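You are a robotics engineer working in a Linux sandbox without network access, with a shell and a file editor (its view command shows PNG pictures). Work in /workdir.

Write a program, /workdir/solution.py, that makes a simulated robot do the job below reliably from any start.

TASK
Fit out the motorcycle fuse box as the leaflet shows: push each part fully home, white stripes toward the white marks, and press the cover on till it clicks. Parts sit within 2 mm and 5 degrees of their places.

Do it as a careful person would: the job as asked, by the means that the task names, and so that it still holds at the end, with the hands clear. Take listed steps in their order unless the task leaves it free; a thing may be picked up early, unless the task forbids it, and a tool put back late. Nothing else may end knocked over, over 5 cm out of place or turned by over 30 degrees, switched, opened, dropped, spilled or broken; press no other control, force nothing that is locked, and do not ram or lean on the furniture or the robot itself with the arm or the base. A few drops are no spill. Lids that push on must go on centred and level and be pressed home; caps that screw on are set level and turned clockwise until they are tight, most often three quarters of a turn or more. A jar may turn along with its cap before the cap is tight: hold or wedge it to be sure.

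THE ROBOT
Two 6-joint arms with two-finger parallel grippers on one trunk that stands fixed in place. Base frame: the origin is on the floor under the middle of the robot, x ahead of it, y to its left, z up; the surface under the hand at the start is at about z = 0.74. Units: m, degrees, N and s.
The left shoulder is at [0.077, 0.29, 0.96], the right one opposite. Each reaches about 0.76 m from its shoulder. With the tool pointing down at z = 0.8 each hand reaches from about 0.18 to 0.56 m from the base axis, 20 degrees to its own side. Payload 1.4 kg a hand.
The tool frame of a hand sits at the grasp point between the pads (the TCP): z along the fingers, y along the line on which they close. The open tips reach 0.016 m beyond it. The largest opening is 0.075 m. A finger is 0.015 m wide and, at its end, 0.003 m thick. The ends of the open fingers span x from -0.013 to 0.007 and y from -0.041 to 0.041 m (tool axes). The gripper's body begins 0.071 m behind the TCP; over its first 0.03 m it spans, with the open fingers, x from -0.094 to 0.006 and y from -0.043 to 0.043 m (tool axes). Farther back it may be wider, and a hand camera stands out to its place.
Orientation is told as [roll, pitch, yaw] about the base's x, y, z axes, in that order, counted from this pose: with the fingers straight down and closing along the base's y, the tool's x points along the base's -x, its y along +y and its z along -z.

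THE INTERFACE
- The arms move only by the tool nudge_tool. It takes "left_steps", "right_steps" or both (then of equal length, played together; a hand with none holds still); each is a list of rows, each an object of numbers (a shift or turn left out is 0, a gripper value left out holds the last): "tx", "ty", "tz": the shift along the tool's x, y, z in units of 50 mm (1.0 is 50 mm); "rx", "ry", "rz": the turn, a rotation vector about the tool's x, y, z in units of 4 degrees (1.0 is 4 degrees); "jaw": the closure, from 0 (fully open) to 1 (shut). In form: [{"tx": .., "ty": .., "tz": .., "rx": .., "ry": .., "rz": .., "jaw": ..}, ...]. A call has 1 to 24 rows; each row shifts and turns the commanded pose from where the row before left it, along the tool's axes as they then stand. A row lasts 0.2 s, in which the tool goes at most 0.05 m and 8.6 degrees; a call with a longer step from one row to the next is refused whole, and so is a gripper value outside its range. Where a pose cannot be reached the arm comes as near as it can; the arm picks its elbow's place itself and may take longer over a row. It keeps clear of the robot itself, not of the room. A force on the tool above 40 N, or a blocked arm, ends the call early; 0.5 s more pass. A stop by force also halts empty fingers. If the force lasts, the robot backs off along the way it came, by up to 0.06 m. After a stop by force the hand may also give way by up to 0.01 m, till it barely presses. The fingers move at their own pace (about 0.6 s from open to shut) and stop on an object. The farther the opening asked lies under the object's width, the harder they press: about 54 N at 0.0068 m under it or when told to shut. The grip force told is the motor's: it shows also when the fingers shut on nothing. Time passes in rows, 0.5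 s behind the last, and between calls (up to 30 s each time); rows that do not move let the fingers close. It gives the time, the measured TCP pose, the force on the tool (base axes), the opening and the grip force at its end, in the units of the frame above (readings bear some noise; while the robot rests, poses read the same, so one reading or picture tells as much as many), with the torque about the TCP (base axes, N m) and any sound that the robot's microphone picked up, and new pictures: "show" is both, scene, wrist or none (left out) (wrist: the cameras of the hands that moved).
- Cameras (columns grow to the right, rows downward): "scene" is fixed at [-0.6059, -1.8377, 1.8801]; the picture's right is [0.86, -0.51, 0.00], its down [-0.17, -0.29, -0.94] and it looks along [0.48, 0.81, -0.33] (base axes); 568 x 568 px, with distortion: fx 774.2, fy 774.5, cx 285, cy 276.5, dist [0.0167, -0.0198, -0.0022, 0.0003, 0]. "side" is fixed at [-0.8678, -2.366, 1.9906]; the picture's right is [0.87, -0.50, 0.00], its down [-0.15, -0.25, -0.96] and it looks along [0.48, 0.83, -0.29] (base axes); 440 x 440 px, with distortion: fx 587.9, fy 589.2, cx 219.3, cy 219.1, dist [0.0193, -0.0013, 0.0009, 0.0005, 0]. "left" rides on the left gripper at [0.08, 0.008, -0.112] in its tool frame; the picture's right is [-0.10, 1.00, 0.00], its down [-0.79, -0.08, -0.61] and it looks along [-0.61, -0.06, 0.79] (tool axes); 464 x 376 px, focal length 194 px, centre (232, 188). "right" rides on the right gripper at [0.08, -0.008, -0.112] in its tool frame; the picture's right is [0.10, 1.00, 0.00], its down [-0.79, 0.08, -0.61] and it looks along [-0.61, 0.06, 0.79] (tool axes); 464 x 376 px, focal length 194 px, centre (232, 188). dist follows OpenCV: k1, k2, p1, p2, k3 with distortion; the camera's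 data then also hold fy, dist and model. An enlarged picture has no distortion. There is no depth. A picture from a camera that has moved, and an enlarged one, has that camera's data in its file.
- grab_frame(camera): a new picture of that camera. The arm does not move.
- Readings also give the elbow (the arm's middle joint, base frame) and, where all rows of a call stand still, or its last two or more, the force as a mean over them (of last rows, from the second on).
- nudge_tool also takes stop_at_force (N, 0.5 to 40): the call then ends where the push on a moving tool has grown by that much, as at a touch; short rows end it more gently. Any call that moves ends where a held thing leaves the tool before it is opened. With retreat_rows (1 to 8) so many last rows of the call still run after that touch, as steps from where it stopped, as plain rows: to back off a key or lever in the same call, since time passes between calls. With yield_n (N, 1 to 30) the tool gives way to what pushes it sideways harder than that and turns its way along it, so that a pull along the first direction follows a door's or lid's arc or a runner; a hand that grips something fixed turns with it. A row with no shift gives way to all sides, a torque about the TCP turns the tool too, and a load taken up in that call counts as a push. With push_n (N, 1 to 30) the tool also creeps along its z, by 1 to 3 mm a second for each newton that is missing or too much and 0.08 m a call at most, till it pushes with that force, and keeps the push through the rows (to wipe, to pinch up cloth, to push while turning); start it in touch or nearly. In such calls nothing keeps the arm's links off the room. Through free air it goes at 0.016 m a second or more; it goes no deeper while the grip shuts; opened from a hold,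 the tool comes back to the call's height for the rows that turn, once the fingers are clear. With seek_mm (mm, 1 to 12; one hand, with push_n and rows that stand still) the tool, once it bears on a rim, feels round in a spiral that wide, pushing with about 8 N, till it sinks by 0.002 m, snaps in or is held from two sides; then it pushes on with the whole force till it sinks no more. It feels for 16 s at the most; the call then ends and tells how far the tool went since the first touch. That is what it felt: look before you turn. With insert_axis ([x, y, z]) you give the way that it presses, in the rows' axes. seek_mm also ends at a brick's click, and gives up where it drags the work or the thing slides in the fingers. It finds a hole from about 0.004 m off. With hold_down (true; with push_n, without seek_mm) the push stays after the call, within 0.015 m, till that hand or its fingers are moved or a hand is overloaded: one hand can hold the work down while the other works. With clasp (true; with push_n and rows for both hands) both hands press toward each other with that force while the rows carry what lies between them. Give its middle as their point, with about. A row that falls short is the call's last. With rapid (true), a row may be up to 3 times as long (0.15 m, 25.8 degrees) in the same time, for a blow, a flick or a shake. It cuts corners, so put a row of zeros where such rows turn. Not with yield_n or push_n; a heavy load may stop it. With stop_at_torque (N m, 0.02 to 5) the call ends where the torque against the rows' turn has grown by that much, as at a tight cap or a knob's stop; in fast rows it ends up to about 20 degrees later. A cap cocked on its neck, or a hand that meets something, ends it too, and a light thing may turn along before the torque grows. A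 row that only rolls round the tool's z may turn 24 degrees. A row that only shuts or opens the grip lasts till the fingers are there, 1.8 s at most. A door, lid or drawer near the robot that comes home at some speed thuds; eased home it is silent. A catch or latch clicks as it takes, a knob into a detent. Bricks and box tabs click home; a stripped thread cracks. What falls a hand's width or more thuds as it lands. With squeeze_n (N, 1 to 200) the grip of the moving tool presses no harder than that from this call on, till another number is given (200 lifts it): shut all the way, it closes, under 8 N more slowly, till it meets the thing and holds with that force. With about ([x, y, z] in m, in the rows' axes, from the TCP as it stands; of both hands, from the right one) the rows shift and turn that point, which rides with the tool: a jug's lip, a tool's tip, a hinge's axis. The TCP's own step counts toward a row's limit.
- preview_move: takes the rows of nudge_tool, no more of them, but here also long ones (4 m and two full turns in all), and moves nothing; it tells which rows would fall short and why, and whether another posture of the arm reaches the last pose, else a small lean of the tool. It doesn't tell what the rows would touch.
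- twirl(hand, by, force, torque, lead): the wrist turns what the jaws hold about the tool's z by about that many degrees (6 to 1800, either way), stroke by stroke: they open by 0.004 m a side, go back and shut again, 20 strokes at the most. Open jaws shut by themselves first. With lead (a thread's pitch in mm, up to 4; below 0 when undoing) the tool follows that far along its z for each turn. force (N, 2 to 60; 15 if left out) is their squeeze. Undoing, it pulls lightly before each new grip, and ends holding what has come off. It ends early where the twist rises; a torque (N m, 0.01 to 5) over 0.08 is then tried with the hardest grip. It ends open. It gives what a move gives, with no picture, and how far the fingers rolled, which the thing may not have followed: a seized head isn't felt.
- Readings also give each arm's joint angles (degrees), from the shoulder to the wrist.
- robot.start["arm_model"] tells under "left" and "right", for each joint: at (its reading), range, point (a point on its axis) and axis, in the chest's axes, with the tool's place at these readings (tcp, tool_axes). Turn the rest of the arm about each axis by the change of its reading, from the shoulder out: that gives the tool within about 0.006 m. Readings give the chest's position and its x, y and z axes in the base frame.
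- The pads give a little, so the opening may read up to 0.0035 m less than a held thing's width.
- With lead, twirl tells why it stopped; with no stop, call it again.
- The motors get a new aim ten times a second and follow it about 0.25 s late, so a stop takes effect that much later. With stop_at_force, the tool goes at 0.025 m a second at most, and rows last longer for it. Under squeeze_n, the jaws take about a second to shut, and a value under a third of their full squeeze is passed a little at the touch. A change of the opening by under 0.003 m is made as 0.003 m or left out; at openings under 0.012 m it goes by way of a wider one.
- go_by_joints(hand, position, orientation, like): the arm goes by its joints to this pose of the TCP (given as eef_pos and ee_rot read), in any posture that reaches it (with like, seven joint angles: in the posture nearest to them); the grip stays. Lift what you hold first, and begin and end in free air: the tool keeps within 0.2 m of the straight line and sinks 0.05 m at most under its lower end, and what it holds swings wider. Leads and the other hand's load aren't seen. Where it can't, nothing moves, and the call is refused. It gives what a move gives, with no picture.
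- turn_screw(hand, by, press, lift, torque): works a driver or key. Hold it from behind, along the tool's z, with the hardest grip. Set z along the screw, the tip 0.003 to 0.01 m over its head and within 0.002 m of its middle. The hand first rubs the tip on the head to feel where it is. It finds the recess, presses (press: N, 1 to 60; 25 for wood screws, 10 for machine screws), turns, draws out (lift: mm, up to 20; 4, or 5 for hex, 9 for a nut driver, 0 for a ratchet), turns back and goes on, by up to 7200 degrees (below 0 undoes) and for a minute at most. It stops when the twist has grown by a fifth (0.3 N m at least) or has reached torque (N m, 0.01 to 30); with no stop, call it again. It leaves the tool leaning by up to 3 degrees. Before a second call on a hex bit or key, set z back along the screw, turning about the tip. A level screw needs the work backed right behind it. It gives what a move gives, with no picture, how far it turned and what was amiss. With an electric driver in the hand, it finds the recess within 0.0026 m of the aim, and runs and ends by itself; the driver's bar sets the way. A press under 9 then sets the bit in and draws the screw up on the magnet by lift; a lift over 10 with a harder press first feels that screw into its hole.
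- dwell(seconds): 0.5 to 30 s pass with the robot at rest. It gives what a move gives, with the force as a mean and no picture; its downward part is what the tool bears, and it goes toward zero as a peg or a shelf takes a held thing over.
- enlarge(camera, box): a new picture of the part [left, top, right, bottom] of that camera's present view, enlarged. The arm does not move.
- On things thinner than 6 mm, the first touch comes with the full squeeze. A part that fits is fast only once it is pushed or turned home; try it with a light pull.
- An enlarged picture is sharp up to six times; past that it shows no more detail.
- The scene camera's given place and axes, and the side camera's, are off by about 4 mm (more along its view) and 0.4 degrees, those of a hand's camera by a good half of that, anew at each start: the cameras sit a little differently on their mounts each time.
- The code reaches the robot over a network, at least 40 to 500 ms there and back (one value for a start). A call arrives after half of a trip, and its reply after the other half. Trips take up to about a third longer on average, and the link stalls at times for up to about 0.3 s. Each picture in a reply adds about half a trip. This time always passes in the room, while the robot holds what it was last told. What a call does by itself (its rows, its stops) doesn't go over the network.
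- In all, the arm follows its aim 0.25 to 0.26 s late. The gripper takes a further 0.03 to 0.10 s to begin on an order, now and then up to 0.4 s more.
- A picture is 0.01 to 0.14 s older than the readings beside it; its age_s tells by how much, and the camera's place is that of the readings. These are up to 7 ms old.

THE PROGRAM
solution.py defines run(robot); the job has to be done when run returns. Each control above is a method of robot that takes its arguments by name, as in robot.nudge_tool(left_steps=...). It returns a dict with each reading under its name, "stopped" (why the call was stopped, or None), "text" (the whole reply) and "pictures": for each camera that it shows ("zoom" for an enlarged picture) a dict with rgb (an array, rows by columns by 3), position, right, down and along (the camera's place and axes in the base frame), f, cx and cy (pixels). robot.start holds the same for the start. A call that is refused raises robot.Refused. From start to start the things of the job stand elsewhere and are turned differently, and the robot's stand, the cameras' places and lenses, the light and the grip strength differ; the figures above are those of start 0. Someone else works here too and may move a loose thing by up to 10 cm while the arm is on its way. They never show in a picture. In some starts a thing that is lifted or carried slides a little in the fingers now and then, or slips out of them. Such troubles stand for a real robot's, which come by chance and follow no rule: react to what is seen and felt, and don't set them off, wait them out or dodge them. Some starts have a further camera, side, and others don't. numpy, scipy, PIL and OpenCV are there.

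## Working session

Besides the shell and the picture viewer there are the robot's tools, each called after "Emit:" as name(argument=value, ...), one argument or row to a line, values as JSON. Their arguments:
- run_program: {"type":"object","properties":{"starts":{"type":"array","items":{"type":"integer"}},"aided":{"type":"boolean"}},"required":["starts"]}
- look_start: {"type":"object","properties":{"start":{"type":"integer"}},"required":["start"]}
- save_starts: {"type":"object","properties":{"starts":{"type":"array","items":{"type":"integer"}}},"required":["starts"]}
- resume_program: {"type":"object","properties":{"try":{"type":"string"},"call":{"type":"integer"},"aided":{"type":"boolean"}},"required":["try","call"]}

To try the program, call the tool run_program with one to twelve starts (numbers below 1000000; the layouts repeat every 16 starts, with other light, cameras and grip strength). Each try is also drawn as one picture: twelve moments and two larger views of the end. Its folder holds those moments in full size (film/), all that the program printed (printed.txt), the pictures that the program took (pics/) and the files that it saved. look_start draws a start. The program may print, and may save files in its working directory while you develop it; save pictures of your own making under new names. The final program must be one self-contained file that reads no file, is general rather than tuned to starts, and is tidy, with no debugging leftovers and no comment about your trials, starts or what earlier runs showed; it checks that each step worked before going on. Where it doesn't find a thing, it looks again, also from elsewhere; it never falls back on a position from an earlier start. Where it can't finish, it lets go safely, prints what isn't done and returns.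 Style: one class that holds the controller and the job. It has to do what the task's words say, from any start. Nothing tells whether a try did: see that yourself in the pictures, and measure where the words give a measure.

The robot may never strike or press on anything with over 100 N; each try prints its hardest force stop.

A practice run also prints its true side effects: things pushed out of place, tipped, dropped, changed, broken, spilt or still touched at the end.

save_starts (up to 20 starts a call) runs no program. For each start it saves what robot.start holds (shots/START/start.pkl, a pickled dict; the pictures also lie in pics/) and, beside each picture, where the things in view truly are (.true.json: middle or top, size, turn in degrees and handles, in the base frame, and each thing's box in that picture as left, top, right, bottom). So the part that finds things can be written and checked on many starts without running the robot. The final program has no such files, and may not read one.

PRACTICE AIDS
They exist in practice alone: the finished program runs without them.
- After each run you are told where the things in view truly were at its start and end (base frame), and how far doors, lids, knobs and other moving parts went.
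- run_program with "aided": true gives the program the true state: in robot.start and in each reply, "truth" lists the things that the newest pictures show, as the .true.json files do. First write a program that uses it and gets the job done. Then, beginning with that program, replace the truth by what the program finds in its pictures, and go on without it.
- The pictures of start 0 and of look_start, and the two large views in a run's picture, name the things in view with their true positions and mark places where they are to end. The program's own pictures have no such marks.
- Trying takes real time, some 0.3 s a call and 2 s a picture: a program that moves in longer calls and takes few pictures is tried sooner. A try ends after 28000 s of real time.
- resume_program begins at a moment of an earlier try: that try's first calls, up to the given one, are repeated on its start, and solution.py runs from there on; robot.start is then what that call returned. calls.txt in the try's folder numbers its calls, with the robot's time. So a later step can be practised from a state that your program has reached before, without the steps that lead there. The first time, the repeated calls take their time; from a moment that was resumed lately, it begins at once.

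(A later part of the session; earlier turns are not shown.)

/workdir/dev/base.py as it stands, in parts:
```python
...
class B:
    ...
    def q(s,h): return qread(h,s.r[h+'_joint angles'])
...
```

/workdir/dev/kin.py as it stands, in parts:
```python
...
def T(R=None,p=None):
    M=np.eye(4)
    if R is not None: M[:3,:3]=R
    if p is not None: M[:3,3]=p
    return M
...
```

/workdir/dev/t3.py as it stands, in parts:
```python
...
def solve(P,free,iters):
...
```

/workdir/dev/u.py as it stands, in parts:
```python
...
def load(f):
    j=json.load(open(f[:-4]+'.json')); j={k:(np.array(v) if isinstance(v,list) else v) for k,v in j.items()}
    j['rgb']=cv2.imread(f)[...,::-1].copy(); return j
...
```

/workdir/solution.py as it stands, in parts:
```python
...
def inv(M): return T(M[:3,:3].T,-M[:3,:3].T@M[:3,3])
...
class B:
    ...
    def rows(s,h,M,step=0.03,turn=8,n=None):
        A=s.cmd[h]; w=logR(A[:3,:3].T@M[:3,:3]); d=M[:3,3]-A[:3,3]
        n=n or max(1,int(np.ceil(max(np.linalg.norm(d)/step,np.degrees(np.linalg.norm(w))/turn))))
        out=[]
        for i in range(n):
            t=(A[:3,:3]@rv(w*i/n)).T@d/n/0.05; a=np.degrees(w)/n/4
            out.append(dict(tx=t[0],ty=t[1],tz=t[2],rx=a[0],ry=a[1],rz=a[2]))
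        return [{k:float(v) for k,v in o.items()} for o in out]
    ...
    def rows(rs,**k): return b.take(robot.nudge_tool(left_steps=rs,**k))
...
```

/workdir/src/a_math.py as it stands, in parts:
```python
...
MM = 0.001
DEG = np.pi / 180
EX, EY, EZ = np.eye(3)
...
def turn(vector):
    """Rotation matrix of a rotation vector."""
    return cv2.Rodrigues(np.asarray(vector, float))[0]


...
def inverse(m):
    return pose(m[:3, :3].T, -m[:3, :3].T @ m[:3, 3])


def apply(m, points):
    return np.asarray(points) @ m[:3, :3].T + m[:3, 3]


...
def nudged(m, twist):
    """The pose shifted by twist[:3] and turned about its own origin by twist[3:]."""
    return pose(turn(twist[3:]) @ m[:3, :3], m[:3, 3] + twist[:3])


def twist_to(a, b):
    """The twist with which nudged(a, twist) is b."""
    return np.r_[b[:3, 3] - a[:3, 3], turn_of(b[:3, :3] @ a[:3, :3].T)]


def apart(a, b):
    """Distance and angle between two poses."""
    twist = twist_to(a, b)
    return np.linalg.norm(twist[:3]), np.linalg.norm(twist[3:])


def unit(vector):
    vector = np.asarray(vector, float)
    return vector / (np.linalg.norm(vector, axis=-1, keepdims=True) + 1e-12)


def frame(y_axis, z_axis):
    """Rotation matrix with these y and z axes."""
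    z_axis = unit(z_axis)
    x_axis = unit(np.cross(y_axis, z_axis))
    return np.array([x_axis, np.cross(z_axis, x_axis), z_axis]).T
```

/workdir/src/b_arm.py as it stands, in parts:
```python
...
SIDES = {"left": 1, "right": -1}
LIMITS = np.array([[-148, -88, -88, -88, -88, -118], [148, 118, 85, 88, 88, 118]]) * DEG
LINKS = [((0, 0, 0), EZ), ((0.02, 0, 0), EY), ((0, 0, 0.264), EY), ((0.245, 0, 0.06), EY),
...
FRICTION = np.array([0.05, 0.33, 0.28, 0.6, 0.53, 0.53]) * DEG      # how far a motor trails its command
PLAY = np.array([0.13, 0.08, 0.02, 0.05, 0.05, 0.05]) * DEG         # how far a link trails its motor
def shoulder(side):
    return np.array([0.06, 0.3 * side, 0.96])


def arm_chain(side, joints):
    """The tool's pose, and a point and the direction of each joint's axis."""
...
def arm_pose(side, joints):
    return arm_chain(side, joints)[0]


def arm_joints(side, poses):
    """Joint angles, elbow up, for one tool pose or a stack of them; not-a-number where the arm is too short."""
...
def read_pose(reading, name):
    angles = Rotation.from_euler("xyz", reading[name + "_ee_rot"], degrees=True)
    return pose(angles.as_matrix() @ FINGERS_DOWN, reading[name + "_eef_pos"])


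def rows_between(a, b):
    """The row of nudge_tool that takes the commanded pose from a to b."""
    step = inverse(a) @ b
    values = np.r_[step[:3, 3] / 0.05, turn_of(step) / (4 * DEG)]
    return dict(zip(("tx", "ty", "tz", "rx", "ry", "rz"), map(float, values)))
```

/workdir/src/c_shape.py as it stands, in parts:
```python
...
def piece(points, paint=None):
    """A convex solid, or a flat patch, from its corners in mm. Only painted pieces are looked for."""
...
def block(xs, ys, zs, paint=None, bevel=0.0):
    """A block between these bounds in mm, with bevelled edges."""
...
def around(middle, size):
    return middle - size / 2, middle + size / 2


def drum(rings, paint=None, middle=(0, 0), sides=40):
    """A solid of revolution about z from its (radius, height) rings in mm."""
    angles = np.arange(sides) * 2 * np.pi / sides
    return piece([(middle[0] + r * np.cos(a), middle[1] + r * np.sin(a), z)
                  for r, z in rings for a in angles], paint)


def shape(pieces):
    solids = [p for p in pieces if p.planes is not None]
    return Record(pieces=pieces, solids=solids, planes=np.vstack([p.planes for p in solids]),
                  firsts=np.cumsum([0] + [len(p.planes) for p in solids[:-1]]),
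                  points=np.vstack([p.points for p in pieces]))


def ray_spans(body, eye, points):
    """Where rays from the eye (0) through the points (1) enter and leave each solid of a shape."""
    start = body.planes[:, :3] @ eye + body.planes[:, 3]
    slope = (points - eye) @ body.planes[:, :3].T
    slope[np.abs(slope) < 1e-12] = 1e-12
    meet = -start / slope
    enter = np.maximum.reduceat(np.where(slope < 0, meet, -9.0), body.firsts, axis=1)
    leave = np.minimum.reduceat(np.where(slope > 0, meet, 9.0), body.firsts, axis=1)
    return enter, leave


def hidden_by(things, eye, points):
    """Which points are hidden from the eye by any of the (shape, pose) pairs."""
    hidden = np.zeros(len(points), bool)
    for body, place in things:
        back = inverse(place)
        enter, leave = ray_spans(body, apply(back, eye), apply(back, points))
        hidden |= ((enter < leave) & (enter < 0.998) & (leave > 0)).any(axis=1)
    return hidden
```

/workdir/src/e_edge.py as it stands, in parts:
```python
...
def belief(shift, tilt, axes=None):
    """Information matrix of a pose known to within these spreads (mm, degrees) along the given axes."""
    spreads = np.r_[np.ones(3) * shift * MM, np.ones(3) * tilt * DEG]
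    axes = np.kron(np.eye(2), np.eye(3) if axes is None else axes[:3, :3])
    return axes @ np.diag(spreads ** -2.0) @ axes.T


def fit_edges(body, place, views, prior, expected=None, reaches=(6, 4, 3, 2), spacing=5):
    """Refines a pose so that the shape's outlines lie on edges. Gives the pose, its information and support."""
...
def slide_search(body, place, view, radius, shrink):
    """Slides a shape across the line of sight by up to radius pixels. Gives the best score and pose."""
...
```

```bash
cd /workdir
python3 - <<'EOF'
s=open('/workdir/src/c_shape.py').read()
a=s.index("def shape(pieces)"); b=s.index("def ray_spans")
s=s[:a]+'''def shape(pieces, slants=()):
    """A rigid thing. Slants are the normals of its large faces that lie askew."""
    solids = [p for p in pieces if p.planes is not None]
    corners = np.vstack([p.points for p in solids])
    middle = (corners.min(axis=0) + corners.max(axis=0)) / 2
    return Record(pieces=pieces, solids=solids, points=np.vstack([p.points for p in pieces]),
                  planes=np.vstack([p.planes for p in solids]), corners=corners,
                  first_planes=np.cumsum([0] + [len(p.planes) for p in solids[:-1]]),
                  first_corners=np.cumsum([0] + [len(p.points) for p in solids[:-1]]),
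                  axes=unit([EX, EY, EZ, *slants]), middle=middle,
                  radius=np.linalg.norm(corners - middle, axis=1).max())


def gaps(a, place_a, b, place_b):
    """For each solid of shape a (rows) and of shape b (columns), a distance that they are at least apart."""
    axes_a, axes_b = a.axes @ place_a[:3, :3].T, b.axes @ place_b[:3, :3].T
    u, v = axes_a[:4, None], axes_b[:4]
    across = (u[..., [1, 2, 0]] * v[..., [2, 0, 1]] - u[..., [2, 0, 1]] * v[..., [1, 2, 0]]).reshape(-1, 3)
    lengths = np.sqrt((across ** 2).sum(axis=1))
    axes = np.vstack([axes_a, axes_b, across[lengths > 0.05] / lengths[lengths > 0.05, None]])
    spans = []
    for body, place in ((a, place_a), (b, place_b)):
        along = apply(place, body.corners) @ axes.T
        spans.append([edge.reduceat(along, body.first_corners) for edge in (np.minimum, np.maximum)])
    (low_a, high_a), (low_b, high_b) = spans
    return np.maximum(low_a[:, None] - high_b, low_b - high_a[:, None]).max(axis=2)


def room(body, place, things):
    """How far each solid of a shape is at least from the (shape, pose) pairs, up to 0.1 m."""
    least, middle = np.full(len(body.solids), 0.1), apply(place, body.middle)
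    for other, other_place in things:
        if np.linalg.norm(apply(other_place, other.middle) - middle) < body.radius + other.radius + 0.03:
            least = np.minimum(least, gaps(body, place, other, other_place).min(axis=1))
    return least


'''+s[b:]
s=s.replace("body.firsts","body.first_planes").replace("(enter < 0.998) & (leave > 0)","(enter < 0.998) & (enter > 0)")
open('/workdir/src/c_shape.py','w').write(s)
EOF
cat > src/d_model.py <<'EOF'


# ---------------------------------------------------------------- the things of the job, in mm
#
# The box's frame lies on the table, with the fuse strip along y and the white marks toward -x.
# A part's frame lies in the middle of its underside and has the box's axes when the part sits home.

TABLE = 0.74
SOCKET_TOP = 34
STRIP_X = -42
FUSE_COLOURS = ("red", "green", "blue", "orange", "yellow", "purple")

# The colour step, inside minus outside, that the outline of each paint makes. Others may step either way.
CONTRAST = {paint: np.array(step, np.float32) for paint, step in {
    "light": (0.33, 0.33, 0.33), "slot": (-0.33, -0.33, -0.33), "black": (-0.33, -0.33, -0.33),
    "white": (0.4, 0.3, 0.25), "brown": (0.6, -1.1, 0.1), "red": (0.7, -0.5, -0.3),
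    "green": (-0.6, 0.7, -0.2), "blue": (-0.55, -0.1, 0.65), "orange": (0.65, -0.1, -0.6),
    "yellow": (0.4, 0.35, -0.75), "purple": (0.25, -0.75, 0.5)}.items()}

# Blades as (x, y, whether the blade's width runs along x).
BLADES = {"module": [(2, y, True) for y in (17, 9, 1, -16)],
          "diode": [(0, y, True) for y in (5, -5)],
          "relay": [(8, 0, False), (-7, 0, True), (0, 8.5, True), (0, -8.5, True)],
          "flasher": [(6, 0, False), (-5, 0, True)],
          "fuse": [(x, 0, True) for x in (4.6, -4.6)]}

# The leaflet's order: name, kind, paint, and the middle of the socket.
LEAFLET = [("ignition module", "module", "blue", 62, 40), ("diode", "diode", "brown", 62, -50),
           ("start relay", "relay", "black", 10, 75), ("lights relay", "relay", "black", 10, 25),
           ("fan relay", "relay", "black", 10, -25), ("flasher", "flasher", "can", 10, -75),
           *((colour + " fuse", "fuse", colour, STRIP_X, 65 - 26 * i) for i, colour in enumerate(FUSE_COLOURS)),
           ("cover", "cover", "clear", STRIP_X, 0)]


def blades(kind, width, length):
    sections = ((0, width, 0.8), (1.5 - length, width, 0.8), (-length, width - 1.6, 0.3))
    return [piece([(x + a * (wide if along else thick), y + b * (thick if along else wide), z)
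                   for z, wide, thick in sections for a in (-0.5, 0.5) for b in (-0.5, 0.5)], "metal")
            for x, y, along in BLADES[kind]]


def stripe(face, top):
    return block((face - 0.4, face + 4), (-8, 8), (top - 8, top + 0.4), "white")


def part_shape(kind, paint):
    if kind == "module":
        return shape([block((-12, 12), (-27, 27), (0, 42), paint, 2), stripe(-12, 42), *blades(kind, 6.3, 10)])
    if kind == "diode":
        return shape([block((-6.5, 6.5), (-10, 10), (0, 17), paint, 1), *blades(kind, 6.3, 8)])
    if kind == "relay":
        return shape([block((-14, 14), (-14, 14), (0, 26), paint, 1.5), stripe(-14, 26), *blades(kind, 6.3, 10)])
    if kind == "flasher":
        return shape([drum([(15, 5), (15, 32.5), (13.5, 34)], paint), stripe(-14.8, 34),
                      drum([(15.1, 0), (15.1, 5)], "black"), *blades(kind, 6.3, 10.2)])
    if kind == "fuse":
        return shape([block((-9.15, 9.15), (-2.3, 2.3), (0, 10.9), paint, 0.4),
                      block((-9.55, 9.55), (-2.7, 2.7), (10.4, 12.4), paint, 0.4), *blades(kind, 5.2, 6.8)])
    return shape([block((-17.5, 17.5), (-79.5, 79.5), (-8, 16), paint)])


def box_shape():
    level = (SOCKET_TOP, SOCKET_TOP)
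    sizes = {"module": (26.3, 56.3), "diode": (16.3, 22.3), "relay": (30.3, 30.3), "flasher": (32.3, 32.3),
             "cover": (28.3, 152.3)}
    pieces = [block((-79.7, 83.7), (-99.8, 99.8), (2.8, 22.1), "black", 2.9),
              block((-86.3, 92.6), (-124.7, 124.7), (0, 2.8), "metal"),
              block(around(STRIP_X, 36), (-80, 80), (22, 26)),
              block((43, 58), (-140, -100), (0, 20)), block((52, 80), (-151, -128), (0, 20)),
              block((75, 150), (-154, -137), (0, 20)), block((147, 181), (-164, -132), (0, 22)),
              *(block(around(x, 11), around(y, 11), (0, 7)) for x in (-78, 84) for y in (-115, 115))]
    for _, kind, _, x, y in LEAFLET:
        if kind in sizes:
            xs, ys = around(x, sizes[kind][0]), around(y, sizes[kind][1])
            pieces += [block(xs, ys, level, "light"), block(xs, ys, (22, SOCKET_TOP - 0.05))]
        wide, thick = (7.2, 2.6) if kind == "fuse" else (8.3, 2.8)
        pieces += [block(around(x + dx, wide if along else thick), around(y + dy, thick if along else wide),
                         level, "slot") for dx, dy, along in BLADES.get(kind, ())]
    return shape(pieces)


@functools.lru_cache(maxsize=None)
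def hand_shape(side, opening):
    """A gripper in its tool frame, at an opening in mm. Its first two solids are the fingertips."""
    inner = opening / 2
    sections = [[(6.9, 0, 14.8), (-3.9, 0, 14.8), (7, 2.8, 15.8), (-2.9, 2.8, 15.8), (-16.6, 0, 0),
                 (7, 0, -13.5), (7.5, 7.8, -13.5), (-25, 0, -13.5), (-22, 4, -13.5)],
                [(7, 0, -13), (7.5, 7.8, -13), (-27, 0, -13), (-27, 7.8, -13),
                 (7, 0, -31.4), (7.5, 15, -31.4), (-42.5, 0, -31.4), (-42.5, 15, -31.4)],
                [(7, 0, -31), (7.5, 15, -31), (-42.5, 0, -31), (-42.5, 15, -31),
                 (7, 0, -58), (7.5, 25, -58), (-90, 0, -58), (-90, 25, -58)]]
    fingers = [piece([(x, way * (inner + y), z) for x, y, z in section], None if k else "black")
               for k, section in enumerate(sections) for way in (1, -1)]
    wide = max(43, inner + 26)
    body = [block((-95, 8), (-wide, wide), (-85, -56)), block((-74, -14), (-30, 30), (-200, -85), bevel=14),
            block((70, 103), around(8 * side, 27), (-138, -104)), block((-20, 75), (-14, 14), (-135, -112))]
    return shape(fingers + body, [(-0.78, 0, 0.62), (-0.5, 0, 0.87), (0, 0.98, 0.17), (0, -0.98, 0.17)])
EOF
sed -i '1i import functools' src/a_math.py
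cat > src/g_core.py <<'EOF'


# ---------------------------------------------------------------- the controller

class Trouble(Exception):
    """A step did not work out."""


class FuseBoxFitter:
    """Fits out the fuse box. All poses are kept in one frame, which is tied to the box as it is first seen."""

    def __init__(self, robot):
        self.robot = robot
        self.reading = dict(robot.start)
        self.hands = [self.new_hand(name, side) for name, side in SIDES.items()]
        self.box = Record(shape=box_shape(), pose=None)
        self.parts = [Record(name=name, kind=kind, paint=paint, shape=part_shape(kind, paint), pose=None,
                             seat=pose(None, np.array([x, y, SOCKET_TOP]) * MM), home=False)
                      for name, kind, paint, x, y in LEAFLET]
        self.furniture = [(shape([block((-300, 150), (-420, 420), (700, 950))]), pose())]

    def new_hand(self, name, side):
        aim = read_pose(self.reading, name)
        joints = arm_joints(side, aim)
        mount = inverse(aim) @ camera_pose(self.reading["pictures"][name])
        return Record(name=name, side=side, aim=aim, motors=joints, links=joints, errors=np.zeros(12),
                      sightings=[], mount=mount, eye=mount, load=None, grasp=None, jaw=0.0)

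    def other(self, hand):
        return self.hands[hand is self.hands[0]]

    # ------------------------------------------------------------ where the hands truly are

    def note(self, hand, read):
        """Follows the motors by a pose that was read, and the links through their play."""
        motors = arm_joints(hand.side, read)
        if np.isfinite(motors).all():
            hand.motors, hand.links = motors, np.clip(hand.links, motors - PLAY, motors + PLAY)

    def call(self, control, **arguments):
        reply = getattr(self.robot, control)(**arguments)
        self.reading.update(reply)
        for hand in self.hands:
            self.note(hand, read_pose(self.reading, hand.name))
        return reply

    def base(self, hand):
        origin = pose(None, shoulder(hand.side))
        return nudged(origin, hand.errors[:6]) @ inverse(origin)

    def tool(self, hand, links=None):
        """The true pose of a hand's tool, now or at these joint angles."""
        return self.base(hand) @ arm_pose(hand.side, (hand.links if links is None else links) + hand.errors[6:])

    def links_for(self, hand, poses):
        return arm_joints(hand.side, inverse(self.base(hand)) @ poses) - hand.errors[6:]

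    def reaches(self, hand, poses, spare=3 * DEG):
        links = self.links_for(hand, poses)
        with np.errstate(invalid="ignore"):
            return ((links > LIMITS[0] + spare) & (links < LIMITS[1] - spare)).all(axis=-1)

    def opening(self, hand):
        return self.reading[hand.name + "_grip_width"]

    def force(self, hand):
        return np.array(self.reading[hand.name + "_contact_force"])

    def learn_arm(self, hand, seen):
        """Fits the arm's joint and base errors to all its sightings of the box, this one included."""
        tool = self.tool(hand)
        lever = np.eye(6)
        lever[:3, 3:] = np.cross(np.eye(3), tool[:3, 3] - seen.pose[:3, 3]).T
        spread = lever @ np.linalg.inv(seen.info) @ lever.T + np.linalg.inv(belief(0.5, 0.12))
        hand.sightings.append((hand.links, self.box.pose @ inverse(seen.pose) @ tool, np.linalg.inv(spread)))
        prior = np.diag(np.r_[np.full(3, 15 * MM), np.array([0.15, 0.15, 0.1, 3, 0.8, 0.8, 3, 2, 2]) * DEG] ** -2.0)
        for step in range(4):
            normal, pull, base = prior.copy(), -prior @ hand.errors, self.base(hand)
            for links, true, weight in hand.sightings[:12] + hand.sightings[12:][-40:]:
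                tool, points, axes = arm_chain(hand.side, links + hand.errors[6:])
                axes = np.vstack([np.eye(3), axes])
                points = np.vstack([[shoulder(hand.side)] * 3, points])
                slopes = np.c_[np.eye(6, 3), np.c_[np.cross(axes, tool[:3, 3] - points), axes].T]
                miss = twist_to(base @ tool, true)
                weight = weight / (1 + (step > 1) * miss @ weight @ miss / 30)
                normal += slopes.T @ weight @ slopes
                pull += slopes.T @ weight @ miss
            hand.errors = hand.errors + np.linalg.solve(normal, pull)

    # ------------------------------------------------------------ moving

    def command(self, aims, jaws=None, still=3, **options):
        """Plays the commanded poses of one hand or both, by name, then some still rows. Tells why it stopped."""
        count = max(len(path) for path in aims.values()) + still
        for first in range(0, count, 24):
            steps = {}
            for hand in self.hands:
                if hand.name in aims:
                    path = [hand.aim] + (aims[hand.name] + (aims[hand.name][-1:] or [hand.aim]) * count)[
                        first:min(first + 24, count)]
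                    steps[hand.name + "_steps"] = [rows_between(a, b) for a, b in zip(path, path[1:])]
                    hand.aim = path[-1]
                    if jaws and hand.name in jaws:
                        hand.jaw = steps[hand.name + "_steps"][0]["jaw"] = jaws[hand.name]
            reply = self.call("nudge_tool", **steps, **options)
            if reply["stopped"]:
                for hand in self.hands:
                    if hand.name in aims:
                        hand.aim = read_pose(self.reading, hand.name)
                return reply["stopped"]
        return None

    def aims_along(self, hand, path, step):
        """Commanded poses that take the links along a path of joint angles, with friction and play taken up."""
        joints = [arm_joints(hand.side, hand.aim)]
        if not np.isfinite(joints[0]).all():
            joints = [hand.motors]
        lead, links = joints[0] - hand.links, hand.links
        for goal in path:
            change = goal - links
            way = np.sign(change)
            slack = (FRICTION + PLAY - way * lead).clip(0, 2 * (FRICTION + PLAY))
            lead = lead + way * slack * np.minimum(np.abs(change) / (0.12 * DEG), 0.9)
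            joints.append(goal + lead)
            links = goal
        aims = []
        for start, end in zip(joints, joints[1:]):
            ends = [arm_pose(hand.side, start + share * (end - start)) for share in np.linspace(0, 1, 5)]
            distance, angle = 4 * np.max([apart(a, b) for a, b in zip(ends, ends[1:])], axis=0)
            count = int(max(distance / step, angle / (8 * DEG), np.abs(end - start).max() / (10 * DEG))) + 1
            aims += [arm_pose(hand.side, start + (end - start) * (k + 1) / count) for k in range(count)]
        return aims

    def follow(self, hand, path, step=0.04, jaw=None, **options):
        jaws = None if jaw is None else {hand.name: jaw}
        return self.command({hand.name: self.aims_along(hand, path, step)}, jaws, **options)

    def line(self, hand, goal, step=0.01, **options):
        """Moves the tool straight to a pose."""
        start = self.tool(hand)
        twist = twist_to(start, goal)
        count = int(max(np.linalg.norm(twist[:3]) / step, np.linalg.norm(twist[3:]) / (5 * DEG))) + 1
        poses = np.array([nudged(start, twist * (k + 1) / count) for k in range(count)])
        if not self.reaches(hand, poses[-1], -2 * DEG) or not np.isfinite(self.links_for(hand, poses)).all():
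            raise Trouble("out of reach")
        return self.follow(hand, self.links_for(hand, poses), 0.03, **options)

    def settle(self, hand, goal, within=0.4 * MM, tries=4):
        """Corrects the tool's pose till the motors tell that it is there."""
        for _ in range(tries):
            distance, angle = apart(self.tool(hand), goal)
            if distance < within and angle < within / 0.05:
                return
            self.line(hand, goal)

    def grip(self, hand, opening, **options):
        self.command({hand.name: []}, {hand.name: float(np.clip(1 - opening / 0.075, 0, 1))}, still=2, **options)

    # ------------------------------------------------------------ looking

    def gripper(self, hand, opening=None):
        return hand_shape(hand.side, round(2000 * (self.opening(hand) if opening is None else opening)) / 2)

    def place_of(self, part):
        for hand in self.hands:
            if hand.load is part:
                return self.tool(hand) @ hand.grasp
        return part.pose

    def things(self, *without):
        """Shapes and poses of the box, the parts and the hands, without these."""
        things = [(thing.shape, self.place_of(thing)) for thing in [self.box] + self.parts
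                  if not any(thing is other for other in without)]
        things += [(self.gripper(hand), self.tool(hand)) for hand in self.hands
                   if not any(hand is other for other in without)]
        return [(body, place) for body, place in things if place is not None]

    def look(self, hand, point=None, width=None):
        """A view of the hand's camera; with a point, enlarged to show this width in metres round it."""
        whole = self.reading["pictures"][hand.name] if hand.name in self.reading["pictures"] else None
        whole = self.robot.start["pictures"][hand.name]
        size = np.array(whole["rgb"].shape[1::-1], float)
        corner, span = np.zeros(2), size
        if point is not None:
            local = apply(inverse(self.tool(hand) @ hand.eye), point)
            depth = max(local[2], 0.03)
            span = size * np.clip(width * whole["f"] * np.linalg.norm(local) / depth ** 2 / size[0], 1 / 6, 1)
            middle = local[:2] / depth * whole["f"] + (whole["cx"], whole["cy"])
            corner = np.clip(middle - span / 2, 0, size - span)
        picture = self.robot.enlarge(camera=hand.name, box=[*map(float, corner), *map(float, corner + span)])
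        picture = picture["pictures"]["zoom"]
        self.note(hand, camera_pose(picture) @ inverse(hand.mount))
        return Record(rgb=picture["rgb"].astype(np.float32), f=picture["f"], read=camera_pose(picture),
                      centre=np.array([picture["cx"], picture["cy"]]), camera=self.tool(hand) @ hand.eye,
                      blockers=[], cache={})

    def find_fingers(self, hand):
        """Learns where the camera truly sits on the hand, from the open fingertips."""
        view = self.look(hand, self.tool(hand)[:3, 3], 0.12)
        hand.mount = inverse(read_pose(self.reading, hand.name)) @ view.read
        view.camera, fingers, prior = hand.mount, self.gripper(hand), belief(4, 0.25)
        found = [slide_search(fingers, pose(None, hand.mount[:3, 2] * depth * MM), view, 36, 2)
                 for depth in range(-12, 13, 3)]
        fit = max((fit_edges(fingers, place, [view], prior, pose(), (5, 3, 2, 2), 4)
                   for _, place in sorted(found, key=lambda f: -f[0])[:3]), key=lambda f: f.support)
        if fit.support > 0.55:
            hand.eye = inverse(fit.pose) @ hand.mount
        return fit.support > 0.55

    def sight_box(self, hand, view, doubt=0.0):
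        """Fits the box in a view, searching this far in metres first, and learns from it. Gives the fit or None."""
        view.blockers = self.things(self.box)
        starts = [self.box.pose]
        if doubt:
            reach = doubt * view.f / np.linalg.norm(self.box.pose[:3, 3] - view.camera[:3, 3])
            found = [slide_search(self.box.shape, nudged(self.box.pose, np.r_[view.camera[:3, 2] * depth, 0, 0, yaw]),
                                  view, reach, 3)
                     for depth in np.array([-0.5, 0, 0.5]) * doubt for yaw in np.array([-2, 0, 2]) * doubt]
            starts = [place for _, place in sorted(found, key=lambda f: -f[0])[:3]]
        prior = belief(2 + 500 * doubt, 0.5 + 200 * doubt)
        fit = max((fit_edges(self.box.shape, start, [view], prior, reaches=(8, 6, 4, 3, 2, 2)) for start in starts),
                  key=lambda f: f.support)
        if fit.support < 0.62 or fit.count < 60:
            return None
        self.learn_arm(hand, fit)
        return fit
EOF
python3 - <<'EOF'
s=open('/workdir/src/g_core.py').read()
s=s.replace('''        whole = self.reading["pictures"][hand.name] if hand.name in self.reading["pictures"] else None\n''','')
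open('/workdir/src/g_core.py','w').write(s)
s=open('/workdir/src/b_arm.py').read()
s=s.replace("[[-148, -88, -88,","[[-148, -88, -58,")
s=s.replace('''def rows_between''','''def camera_pose(picture):
    axes = np.array([picture["right"], picture["down"], picture["along"]]).T
    return pose(Rotation.from_matrix(axes).as_matrix(), picture["position"])


def rows_between''')
open('/workdir/src/b_arm.py','w').write(s)
EOF
cat > mk <<'EOF'
#!/bin/bash
# ./mk [extra files]  -> solution.py
cat src/*.py "$@" > solution.py && python3 -m py_compile solution.py
EOF
python3 - <<'EOF'
import pickle,numpy as np
r=pickle.load(open('/workdir/shots/0/start.pkl','rb')); p=r['pictures']['left']; print({k:v for k,v in p.items() if k!='rgb'})
D=pickle.load(open('/workdir/runs/009_start1/set.pkl','rb')); print({k:v for k,v in D['pics'][0].items() if k in('position','right','f','cx','cy')})
EOF
```

```text
{'position': array([0.2316, 0.1343, 1.11  ]), 'right': array([ 1.052e-01,  9.944e-01, -9.000e-04]), 'down': array([ 0.7809, -0.082 ,  0.6193]), 'along': array([ 0.6159, -0.0658, -0.7851]), 'f': 194.5, 'cx': 232.0, 'cy': 188.0, 'age_s': 0.029}
{'position': array([0.227 , 0.4549, 0.9454]), 'right': array([ 0.0913,  0.9955, -0.025 ]), 'f': 601.8, 'cx': 232.6, 'cy': 213.8}
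```

```bash
cd /workdir && cat > dev/t15.py <<'EOF'
from u import *
exec(open('src/a_math.py').read())
G=pickle.load(open('dev/out/parts.pkl','rb')); F=pickle.load(open('dev/out/partfits.pkl','rb'))
for k in F:
    print(k,[(round((np.degrees(np.arctan2(o['pose'][1,2],o['pose'][0,2]))-p['truth']['yaw'])%360),round(np.degrees(np.arctan2(o['pose'][2,1],o['pose'][2,0]))),p['truth']['tilt']) for p,o in list(zip(G[k],F[k]))[:16]])
L={}
for f in sorted(glob.glob('runs/00[78]*/set.pkl')):
    D=pickle.load(open(f,'rb')); s=int(f.split('start')[1].split('/')[0])%16; T_={}
    for t in D['truth']+[p['truth'] for p in D['pics'] if p['kind']=='part']: T_[t['name'],tuple(np.round(t['centre'],2)) if t['name']=='black relay' else 0]=t
    L[s]=list(T_.values())
for s in (14,15):
    T_={}
    for f in glob.glob(f'shots/{s}/pics/*.true.json'):
        j=json.load(open(f)); j=j if isinstance(j,list) else j.get('things',j)
        for t in j: T_[t['name'],tuple(np.round(t['centre'],2)) if t['name']=='black relay' else 0]=t
    L[s]=list(T_.values())
print({s:len(v) for s,v in sorted(L.items())})
for s in sorted(L): print(s,[(t['name'],t['centre'],t['yaw'],t['tilt']) for t in L[s] if abs(t['tilt']-89)>1.5 and 'holder' not in t['name'] and 'cover' not in t['name'] or t['foot_top_z'][0]>0.7415])
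pickle.dump(L,open('dev/out/layouts.pkl','wb'))
EOF
python3 dev/t15.py
```

```text
fuse [(180, 92, 88), (180, 92, 88), (180, 92, 88), (181, 89, 88), (181, 87, 88), (181, 89, 88), (180, 88, 88), (180, 90, 88), (180, 90, 88), (180, 89, 88), (179, 89, 88), (179, 90, 88), (184, 91, 88), (183, 92, 88), (184, 90, 88), (183, 88, 88)]
relay [(179, -91, 90), (178, -90, 90), (179, -90, 90), (178, -89, 90), (178, -90, 90), (46, -93, 94), (178, -90, 90), (178, -90, 90), (178, -90, 90), (179, -89, 90), (181, -90, 90), (181, -92, 90), (178, -89, 90), (178, -91, 90), (178, -89, 90), (177, -89, 90)]
module [(270, 0, 90), (224, -4, 58), (269, -1, 90), (88, 4, 0), (269, 1, 90), (269, 2, 90), (272, -1, 90), (269, -5, 89), (268, -4, 90), (271, 2, 95), (272, 2, 90), (271, -2, 90), (268, 0, 90), (269, -2, 90)]
diode [(270, -1, 90), (270, 7, 90), (274, 2, 90), (270, 2, 90), (268, -1, 90), (269, 2, 90), (268, 0, 90), (268, -1, 90), (269, -1, 90), (270, -1, 90), (268, 2, 90), (269, 3, 90), (269, 2, 90), (272, -4, 90)]
can [(90, -109, 90), (91, -36, 90), (93, -119, 90), (89, -59, 90), (85, 21, 90), (87, -62, 90), (99, -28, 90), (85, -109, 90), (87, -65, 90), (92, -96, 90), (86, -107, 90), (89, -50, 90), (278, 30, 90), (80, -15, 90)]
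{0: 14, 1: 15, 2: 15, 3: 15, 4: 15, 5: 15, 6: 15, 7: 15, 8: 15, 9: 15, 10: 15, 11: 15, 12: 15, 13: 15, 14: 15, 15: 13}
0 []
1 [('ignition module', [0.59, -0.25, 0.772], -90.0, 0)]
2 []
3 []
4 [('black relay', [0.573, -0.207, 0.756], -90.0, 94), ('ignition module', [0.674, -0.249, 0.759], -27.0, 58)]
5 []
6 []
7 []
8 [('ignition module', [0.445, -0.205, 0.754], -9.0, 95)]
9 []
10 []
11 []
12 []
13 []
14 []
15 []
```

```bash
cd /workdir && cat > src/f_grasp.py <<'EOF'


# ---------------------------------------------------------------- ways to hold a part

PAD = np.array([(7, 15), (-4, 15), (-16.5, 0), (-25, -13), (7, -13)]) * MM      # a finger's inner face: tool x, z
TIPS = np.array([(7, 15.8), (-3.9, 15.8), (-16.6, 0), (-27, -13), (7.5, -13)]) * MM
HAND_MARGINS = np.array([0, 0, 1, 1, 2.5, 2.5, 4, 5, 5, 5]) * MM                # for each solid of a gripper


def body_points(part):
    return np.vstack([p.points for p in part.shape.solids if p.paint not in ("metal", "white")])


def holds(part, closings, floors, toward, lean, lifts=(0,), depths=(4,)):
    """Tool poses in a part's frame that close along these axes and point within lean degrees of toward.

    The fingers stay above the floors, given as (normal, height). Lifts move the grip along the part's z and
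    depths draw it back, in mm.
    """
    points = body_points(part)
    middle = (points.min(axis=0) + points.max(axis=0)) / 2
    found = []
    for closing, way in itertools.product(closings, (1, -1)):
        plane = frame(closing, toward - closing * (toward @ closing))
        whole = part.shape.corners if abs(closing[2]) > 0.9 else points
        span = whole @ closing
        centre = middle + closing * ((span.max() + span.min()) / 2 - middle @ closing)
        face = cv2.convexHull((points @ plane[:, [0, 2]] / MM).astype(np.float32))
        for tilt, lift, depth in itertools.product(np.arange(-lean, lean + 1, 5), lifts, depths):
            rotation = frame(way * closing, turn(closing * tilt * DEG) @ plane[:, 2])
            position = centre + (lift * EZ * (abs(closing[2]) < 0.9) - rotation @ (-1, 0, depth)) * MM
            for normal, height in floors:
                tips = position + TIPS @ rotation[:, [0, 2]].T
                lowest = (tips @ normal).min() - abs(closing @ normal) * (np.ptp(span) / 2 + 8 * MM)
                rise = unit(normal - closing * (normal @ closing))
                position = position + rise * max(0, height - lowest) / (rise @ normal)
            pad = (position + PAD @ rotation[:, [0, 2]].T) @ plane[:, [0, 2]] / MM
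            area, patch = cv2.intersectConvexConvex(face, pad.astype(np.float32))
            if area > 15:
                found.append(Record(pose=pose(rotation, position), width=np.ptp(span), area=area, tilt=abs(tilt),
                                    share=area / cv2.contourArea(face), endwise=abs(closing[2]) > 0.9,
                                    spot=plane[:, [0, 2]] @ patch[:, 0].mean(axis=0) * MM - middle))
    return found
EOF
cat > dev/mock.py <<'EOF'
from u import *
import time
exec(''.join(open(f).read() for f in sorted(glob.glob('/workdir/src/*.py'))))
class Fake:
    start=pickle.load(open('/workdir/shots/0/start.pkl','rb'))
LAY=pickle.load(open('/workdir/dev/out/layouts.pkl','rb'))
if len(LAY[0])<15: LAY[0].append(dict(name='purple blade fuse',centre=[0.664,-0.16,0.742],yaw=30.,tilt=88))
def truth_pose(part,t,roll=-115):
    az=(t['yaw']+{'fuse':180,'relay':180,'flasher':90}.get(part.kind,270))*DEG
    if part.kind=='cover': R=turn(EZ*(t['yaw']+90)*DEG)
    elif t['tilt']<10: R=turn(EZ*(t['yaw']+90)*DEG)
    else:
        a={'fuse':90,'relay':-90,'flasher':roll}.get(part.kind,0)*DEG; u=np.array([np.cos(a),np.sin(a),0])
        z=np.array([np.cos(az),np.sin(az),0]); R=np.array([EZ,np.cross(z,EZ),z]).T@np.array([u,np.cross(EZ,u),EZ])
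    return pose(R,np.array(t['centre'])-R@part.shape.middle)
TN={'ignition module':'ignition module','diode':'brown diode','flasher':'flasher can','cover':'clear fuse cover'}
def world(s):
    c=FuseBoxFitter(Fake); L=list(LAY[s]); H=[t for t in L if 'holder' in t['name']]; t=[t for t in H if 'fuse' in t['name']]
    b=np.array(t[0]['centre'])+[0.017,-0.28,0] if t else np.array(H[0]['centre'])+[0.007,0.28,0]
    c.box.pose=pose(None,[b[0],b[1],TABLE])
    for t in H: c.furniture.append((shape([block(around(0,t['size'][0]*1000),around(0,t['size'][1]*1000),(-8,8))]),pose(turn(EZ*t['yaw']*DEG),t['centre'])))
    c.furniture.append((shape([block((100,1300),(-900,900),(600,737))]),pose()))
    c.furniture.append((shape([piece([(x,y,z) for y in (-110,230) for x,z in ((168,0),(230,210),(330,0))])],[(-.96,0,.28)]),c.box.pose))
    for p in c.parts:
        n=TN.get(p.name,'black relay' if p.kind=='relay' else p.paint+' blade fuse'); t=[t for t in L if t['name']==n]
        if t: L.remove(t[0]); p.pose=truth_pose(p,t[0])
    return c
EOF
cat > dev/t16.py <<'EOF'
from mock import *
def clear(c,h,M,w,things): return (room(c.gripper(h,w),M,things)-HAND_MARGINS).min()
for s in range(16):
    c=world(s); out=[]; t0=time.time()
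    for p in c.parts[:-1]:
        if p.pose is None: out.append('??'); continue
        up=p.pose[2,:3]; cl=[a for a in ([unit(np.cross(up,EZ))] if p.kind=='flasher' else [EX,EY])+[EZ] if abs(a@up)<0.5]
        G=holds(p,cl,[(up,(p.shape.corners@up).min()+0.5*MM)],-up,65,lifts=(0,),depths=(4,12))
        th=c.things(p,*c.hands)+c.furniture; r=''
        for h in c.hands:
            ok=c.reaches(h,p.pose@np.array([g.pose for g in G]))
            F=[g for g,o in zip(G,ok) if o and clear(c,h,p.pose@g.pose,g.width+0.006,th)>0.0003]
            r+=(h.name[0].upper() if any(not g.endwise for g in F) else h.name[0] if F else '')
        rr=min(np.linalg.norm((p.pose[:3,3]-shoulder(h.side))[:2]) for h in c.hands)
        out.append(r if r and r!=r.lower() else '%s[%s r%.2f %s]'%(r,p.name,rr,((p.pose[:2,3]-c.box.pose[:2,3])*1000).round()))
    print(s,' '.join(out))
EOF
python3 dev/t16.py
```

```text
0 R Lr LR R R L L LR Lr LR L [purple fuse r0.62 [114. -39.]]
1 R L r[start relay r0.64 [ 137. -228.]] [lights relay r0.70 [142. -24.]] R LR Lr Lr LR LR LR l[purple fuse r0.56 [ 36. 461.]]
2 [ignition module r0.68 [ 141. -207.]] Lr R R R LR L LR LR L [yellow fuse r0.66 [106. 244.]] LR
3 R L LR R R Lr [red fuse r0.68 [103. 199.]] LR LR LR LR [purple fuse r0.68 [ 88. 154.]]
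4 [ignition module r0.62 [  79. -165.]] L R R R l[flasher r0.66 [104. 233.]] LR LR [blue fuse r0.67 [126. 322.]] LR Lr [purple fuse r0.69 [107. 138.]]
5 lR Lr R R LR L L lR l[blue fuse r0.62 [108. 314.]] LR lR LR
6 R Lr lR [lights relay r0.67 [ 182. -210.]] LR [flasher r0.69 [155. 139.]] LR LR LR l[orange fuse r0.61 [105. 241.]] L l[purple fuse r0.62 [ 91. 172.]]
7 R Lr lR r[lights relay r0.65 [125. -26.]] R Lr Lr L L LR [yellow fuse r0.49 [-35. 205.]] [purple fuse r0.67 [139. 135.]]
8 R [diode r0.66 [138. -21.]] R r[lights relay r0.62 [ 126. -261.]] LR LR LR L LR LR LR L
9 R L Lr R LR l[flasher r0.62 [124. 380.]] LR LR l[blue fuse r0.54 [ 46. 363.]] l[orange fuse r0.59 [ 90. 257.]] L LR
10 R [diode r0.67 [149. 280.]] R R R LR LR Lr LR L L [purple fuse r0.70 [196. 342.]]
11 R [diode r0.67 [132. -43.]] r[start relay r0.40 [ -98. -362.]] R R L LR LR [blue fuse r0.65 [131. 141.]] l[orange fuse r0.63 [126. 215.]] L LR
12 r[ignition module r0.62 [ 107. -400.]] L R LR R LR LR L LR LR LR l[purple fuse r0.63 [ 99. 158.]]
13 R LR LR [lights relay r0.75 [219. -90.]] R L LR LR L LR LR R
14 R LR [start relay r0.67 [121. -49.]] LR R LR L LR L LR LR L
15 [ignition module r0.66 [ 111. -191.]] LR LR [lights relay r0.68 [ 133. -365.]] [fan relay r0.69 [ 146. -295.]] LR LR L ?? L ?? LR
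```

```bash
cd /workdir && python3 - <<'EOF'
s=open('src/d_model.py').read()
a=s.index("    body = [block((-95, 8)")
s=s[:a]+'''    camera = apply(pose(turn(-38 * DEG * EY), (87, 8 * side, -121.5)), block(*[(-12, 12)] * 3).points / MM)
    body = [block((-95, 8), (-wide, wide), (-85, -56)), block((-74, -14), (-30, 30), (-200, -85), bevel=14),
            piece(camera), block((-20, 80), (-14, 14), (-135, -112))]
    return shape(fingers + body, [(-0.79, 0, 0.62), (0.62, 0, 0.79), (-0.5, 0, 0.87),
                                  (0, 0.98, 0.17), (0, -0.98, 0.17)])
'''
open('src/d_model.py','w').write(s)
EOF
cat > dev/t16.py <<'EOF'
from mock import *
def clear(c,h,M,w,things): return (room(c.gripper(h,w),M,things)-HAND_MARGINS).min()
for s in range(16):
    c=world(s); out=[]; t0=time.time()
    for p in c.parts[:-1]:
        if p.pose is None: continue
        up=p.pose[2,:3]; cl=[a for a in ([unit(np.cross(up,EZ))] if p.kind=='flasher' else [EX,EY]) if abs(a@up)<0.5]
        th=c.things(p,*c.hands)+c.furniture
        def feas(cl,depths):
            G=holds(p,cl,[(up,(p.shape.corners@up).min()+0.5*MM)],-up,65,lifts=(0,),depths=depths); F=[]
            for h in c.hands:
                ok=c.reaches(h,p.pose@np.array([g.pose for g in G]))
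                F+=[(clear(c,h,p.pose@g.pose,g.width+0.006,th),h.name[0],g) for g,o in zip(G,ok) if o]
            return F
        F=feas(cl,(4,12))
        if any(f[0]>0.0003 for f in F): continue
        rr=min(np.linalg.norm((p.pose[:3,3]-shoulder(h.side))[:2]) for h in c.hands); r=[]
        for a in range(-80,91,10):
            F=feas([turn(up*a*DEG)@cl[0]],(4,12,18))
            if F and max(f[0] for f in F)>0.0003: r.append(a)
        print(s,p.name,'r%.3f'%rr,((p.pose[:2,3]-c.box.pose[:2,3])*1000).round(),r)
print('direct')
for s in (0,1,2,3,5,6,11,15):
    c=world(s); out=[]
    for p in c.parts[:-1]:
        up={'fuse':EY,'diode':EX,'relay':-EY,'module':-EX,'flasher':-EY}[p.kind]; p.pose=c.box.pose@p.seat; r=''
        th=[(q.shape,q.pose) for q in c.parts[:c.parts.index(p)]]+[(c.box.shape,c.box.pose)]+c.furniture
        for h in c.hands:
            t=[]
            for u in ((up,-up) if p.kind in('fuse','diode') else (up,)):
                G=holds(p,[np.cross(u,EZ)],[(u,(p.shape.corners@u).min()+0.5*MM),(EZ,1*MM)],-EZ,65); ok=c.reaches(h,p.pose@np.array([g.pose for g in G]))
                lie=pose(frame(np.cross(u,EZ),u).T); lie[2,3]=TABLE-(p.shape.corners@u).min(); lie[0,3]=0.4
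                t+=[int(g.tilt*np.sign(g.pose[2,0])) for g,o in zip(G,ok) if o and g.pose[:3,2]@u<-0.3 and clear(c,h,p.pose@g.pose,g.width+0.005,th)>0.0003 and clear(c,h,lie@g.pose,g.width+0.01,c.furniture[-2:-1])>0.0003]
            t=sorted(set(t)); neg=[-x for x in t if x<0]; pos=[x for x in t if x>0]
            r+=h.name[0]+(('T%d-%d'%(min(pos),max(pos))) if pos else '')+(('B%d-%d'%(min(neg),max(neg))) if neg else '') if t else ''
        out.append(r or '--')
    print(c.box.pose[:2,3],' '.join(out))
EOF
python3 dev/t16.py
```

```text
0 purple fuse r0.623 [114. -39.] [-40, -30, -20, -10]
1 start relay r0.637 [ 137. -228.] [-80, -70, -60, -50, -40, -30, -20, -10, 70, 80, 90]
1 lights relay r0.698 [142. -24.] []
1 purple fuse r0.562 [ 36. 461.] [-80, -70, -60, -50, -40, -30, -20, -10, 40, 50, 60, 70, 80, 90]
2 ignition module r0.683 [ 141. -207.] [-80, -70, -60, -50, -40]
3 red fuse r0.682 [103. 199.] [40, 50, 70]
3 purple fuse r0.684 [ 88. 154.] [-80, 90]
4 ignition module r0.625 [  79. -165.] [-30, -20, -10]
4 flasher r0.660 [104. 233.] [-80, -70, 40, 50, 60, 70, 80, 90]
4 blue fuse r0.669 [126. 322.] [10, 20, 30, 40]
4 purple fuse r0.689 [107. 138.] []
5 blue fuse r0.620 [108. 314.] [-80, 10, 20, 30, 40, 50, 60, 70, 80, 90]
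6 lights relay r0.674 [ 182. -210.] [20, 30, 40, 50, 60, 70]
6 orange fuse r0.611 [105. 241.] [-80, -70, -60, -50, -40, -30, 50, 60, 70, 80, 90]
6 purple fuse r0.615 [ 91. 172.] [-80, -70, -60, -50, -40, -30, 60, 70, 80, 90]
7 lights relay r0.650 [125. -26.] [-80, -70, 60, 70, 80, 90]
7 yellow fuse r0.485 [-35. 205.] [-70, -60, -50, -40, -30, -20, -10]
7 purple fuse r0.673 [139. 135.] [50, 60, 70, 80]
8 diode r0.664 [138. -21.] [0, 10, 20]
8 lights relay r0.618 [ 126. -261.] [-80, -70, 10, 20, 30, 40, 50, 60, 70, 80, 90]
9 flasher r0.617 [124. 380.] [-80, -70, -60, -50, -40, -30, -20, -10, 70, 80, 90]
9 blue fuse r0.538 [ 46. 363.] [-80, -70, -60, -50, 80, 90]
9 orange fuse r0.593 [ 90. 257.] [-80, -70, -60, -50, -40, -30, -20, 50, 60, 70, 80, 90]
10 diode r0.668 [149. 280.] [-80, 50, 60, 70, 80, 90]
10 purple fuse r0.699 [196. 342.] []
11 diode r0.667 [132. -43.] [50, 60, 70]
11 start relay r0.403 [ -98. -362.] [-80, -70, -60, -50, -40, -30, -20, -10, 20, 30, 40, 50, 60, 70, 80, 90]
11 blue fuse r0.649 [131. 141.] [10, 20, 30, 40, 50, 60, 70]
11 orange fuse r0.627 [126. 215.] [-80, -70, -60, -50, -40, -30, -20, -10, 80, 90]
12 ignition module r0.622 [ 107. -400.] [-80, -70, -60, -50, -40, -30, -20, -10, 70, 80, 90]
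12 purple fuse r0.628 [ 99. 158.] [-80, -70, 40, 50, 60, 70, 80, 90]
13 lights relay r0.751 [219. -90.] []
14 start relay r0.674 [121. -49.] [-80, 90]
15 ignition module r0.659 [ 111. -191.] [-80, -70, -60, 50, 60, 70, 80, 90]
15 lights relay r0.681 [ 133. -365.] [-40, -30, -20, -10, 0]
15 fan relay r0.688 [ 146. -295.] []
direct
[ 0.552 -0.12 ] lB55-60rB55-60 rB55-55 -- rB55-60 rT40-40B55-65 rT35-50B55-60 lB55-55rB55-55 lB55-60rB55-55 lB55-55rB55-60 lB55-65 lB55-55rT40-50B55-55 rT40-45B55-55
[0.552 0.03 ] lB55-60rB55-60 lB55-55rB55-55 -- rB55-60 rT40-40B55-65 rT35-50B55-60 lT40-50B55-55rB55-55 lT40-50B55-60rB55-55 lT40-40B55-55rB55-60 lB55-65 lB55-55rT40-50B55-55 lB55-55rT40-45B55-55
[ 0.602 -0.07 ] lB60-60rB55-60 rB55-55 -- -- -- -- lT40-50B55-55rB55-55 lT40-40B55-60rB55-55 lB55-55rB55-60 lB55-65 rT40-50B55-55 rT40-45B55-55
[ 0.602 -0.12 ] rB55-60 rB55-55 -- -- -- -- lB55-55rB55-55 lB55-60rB55-55 rB55-60 lB65-65 rT40-50B55-55 rT40-45B55-55
[ 0.552 -0.17 ] rB55-60 rB55-55 -- rB55-60 rT40-40B55-65 rT35-45B55-60 lB55-55rB55-55 lB55-60rB55-55 lB55-55rB55-60 lB55-65 rT40-50B55-55 rT40-45B55-55
[ 0.552 -0.07 ] lB55-60rB55-60 rB55-55 -- rB55-60 rT40-40B55-65 rT35-50B55-60 lT40-45B55-55rB55-55 lB55-60rB55-55 lB55-55rB55-60 lB55-65 lB55-55rT40-50B55-55 lB55-55rT40-45B55-55
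[ 0.552 -0.02 ] lB55-60rB55-60 lB55-55rB55-55 -- rB55-60 rT40-40B55-65 rT35-50B55-60 lT40-50B55-55rB55-55 lT40-50B55-60rB55-55 lT40-40B55-55rB55-60 lB55-65 lB55-55rT40-50B55-55 lB55-55rT40-45B55-55
[ 0.602 -0.02 ] lB55-60rB60-60 rB55-55 -- -- -- -- lT40-50B55-55rB55-55 lT40-50B55-60rB55-55 lT40-40B55-55rB55-60 lB55-65 lB55-55rT40-50B55-55 lB55-55rT40-45B55-55
```

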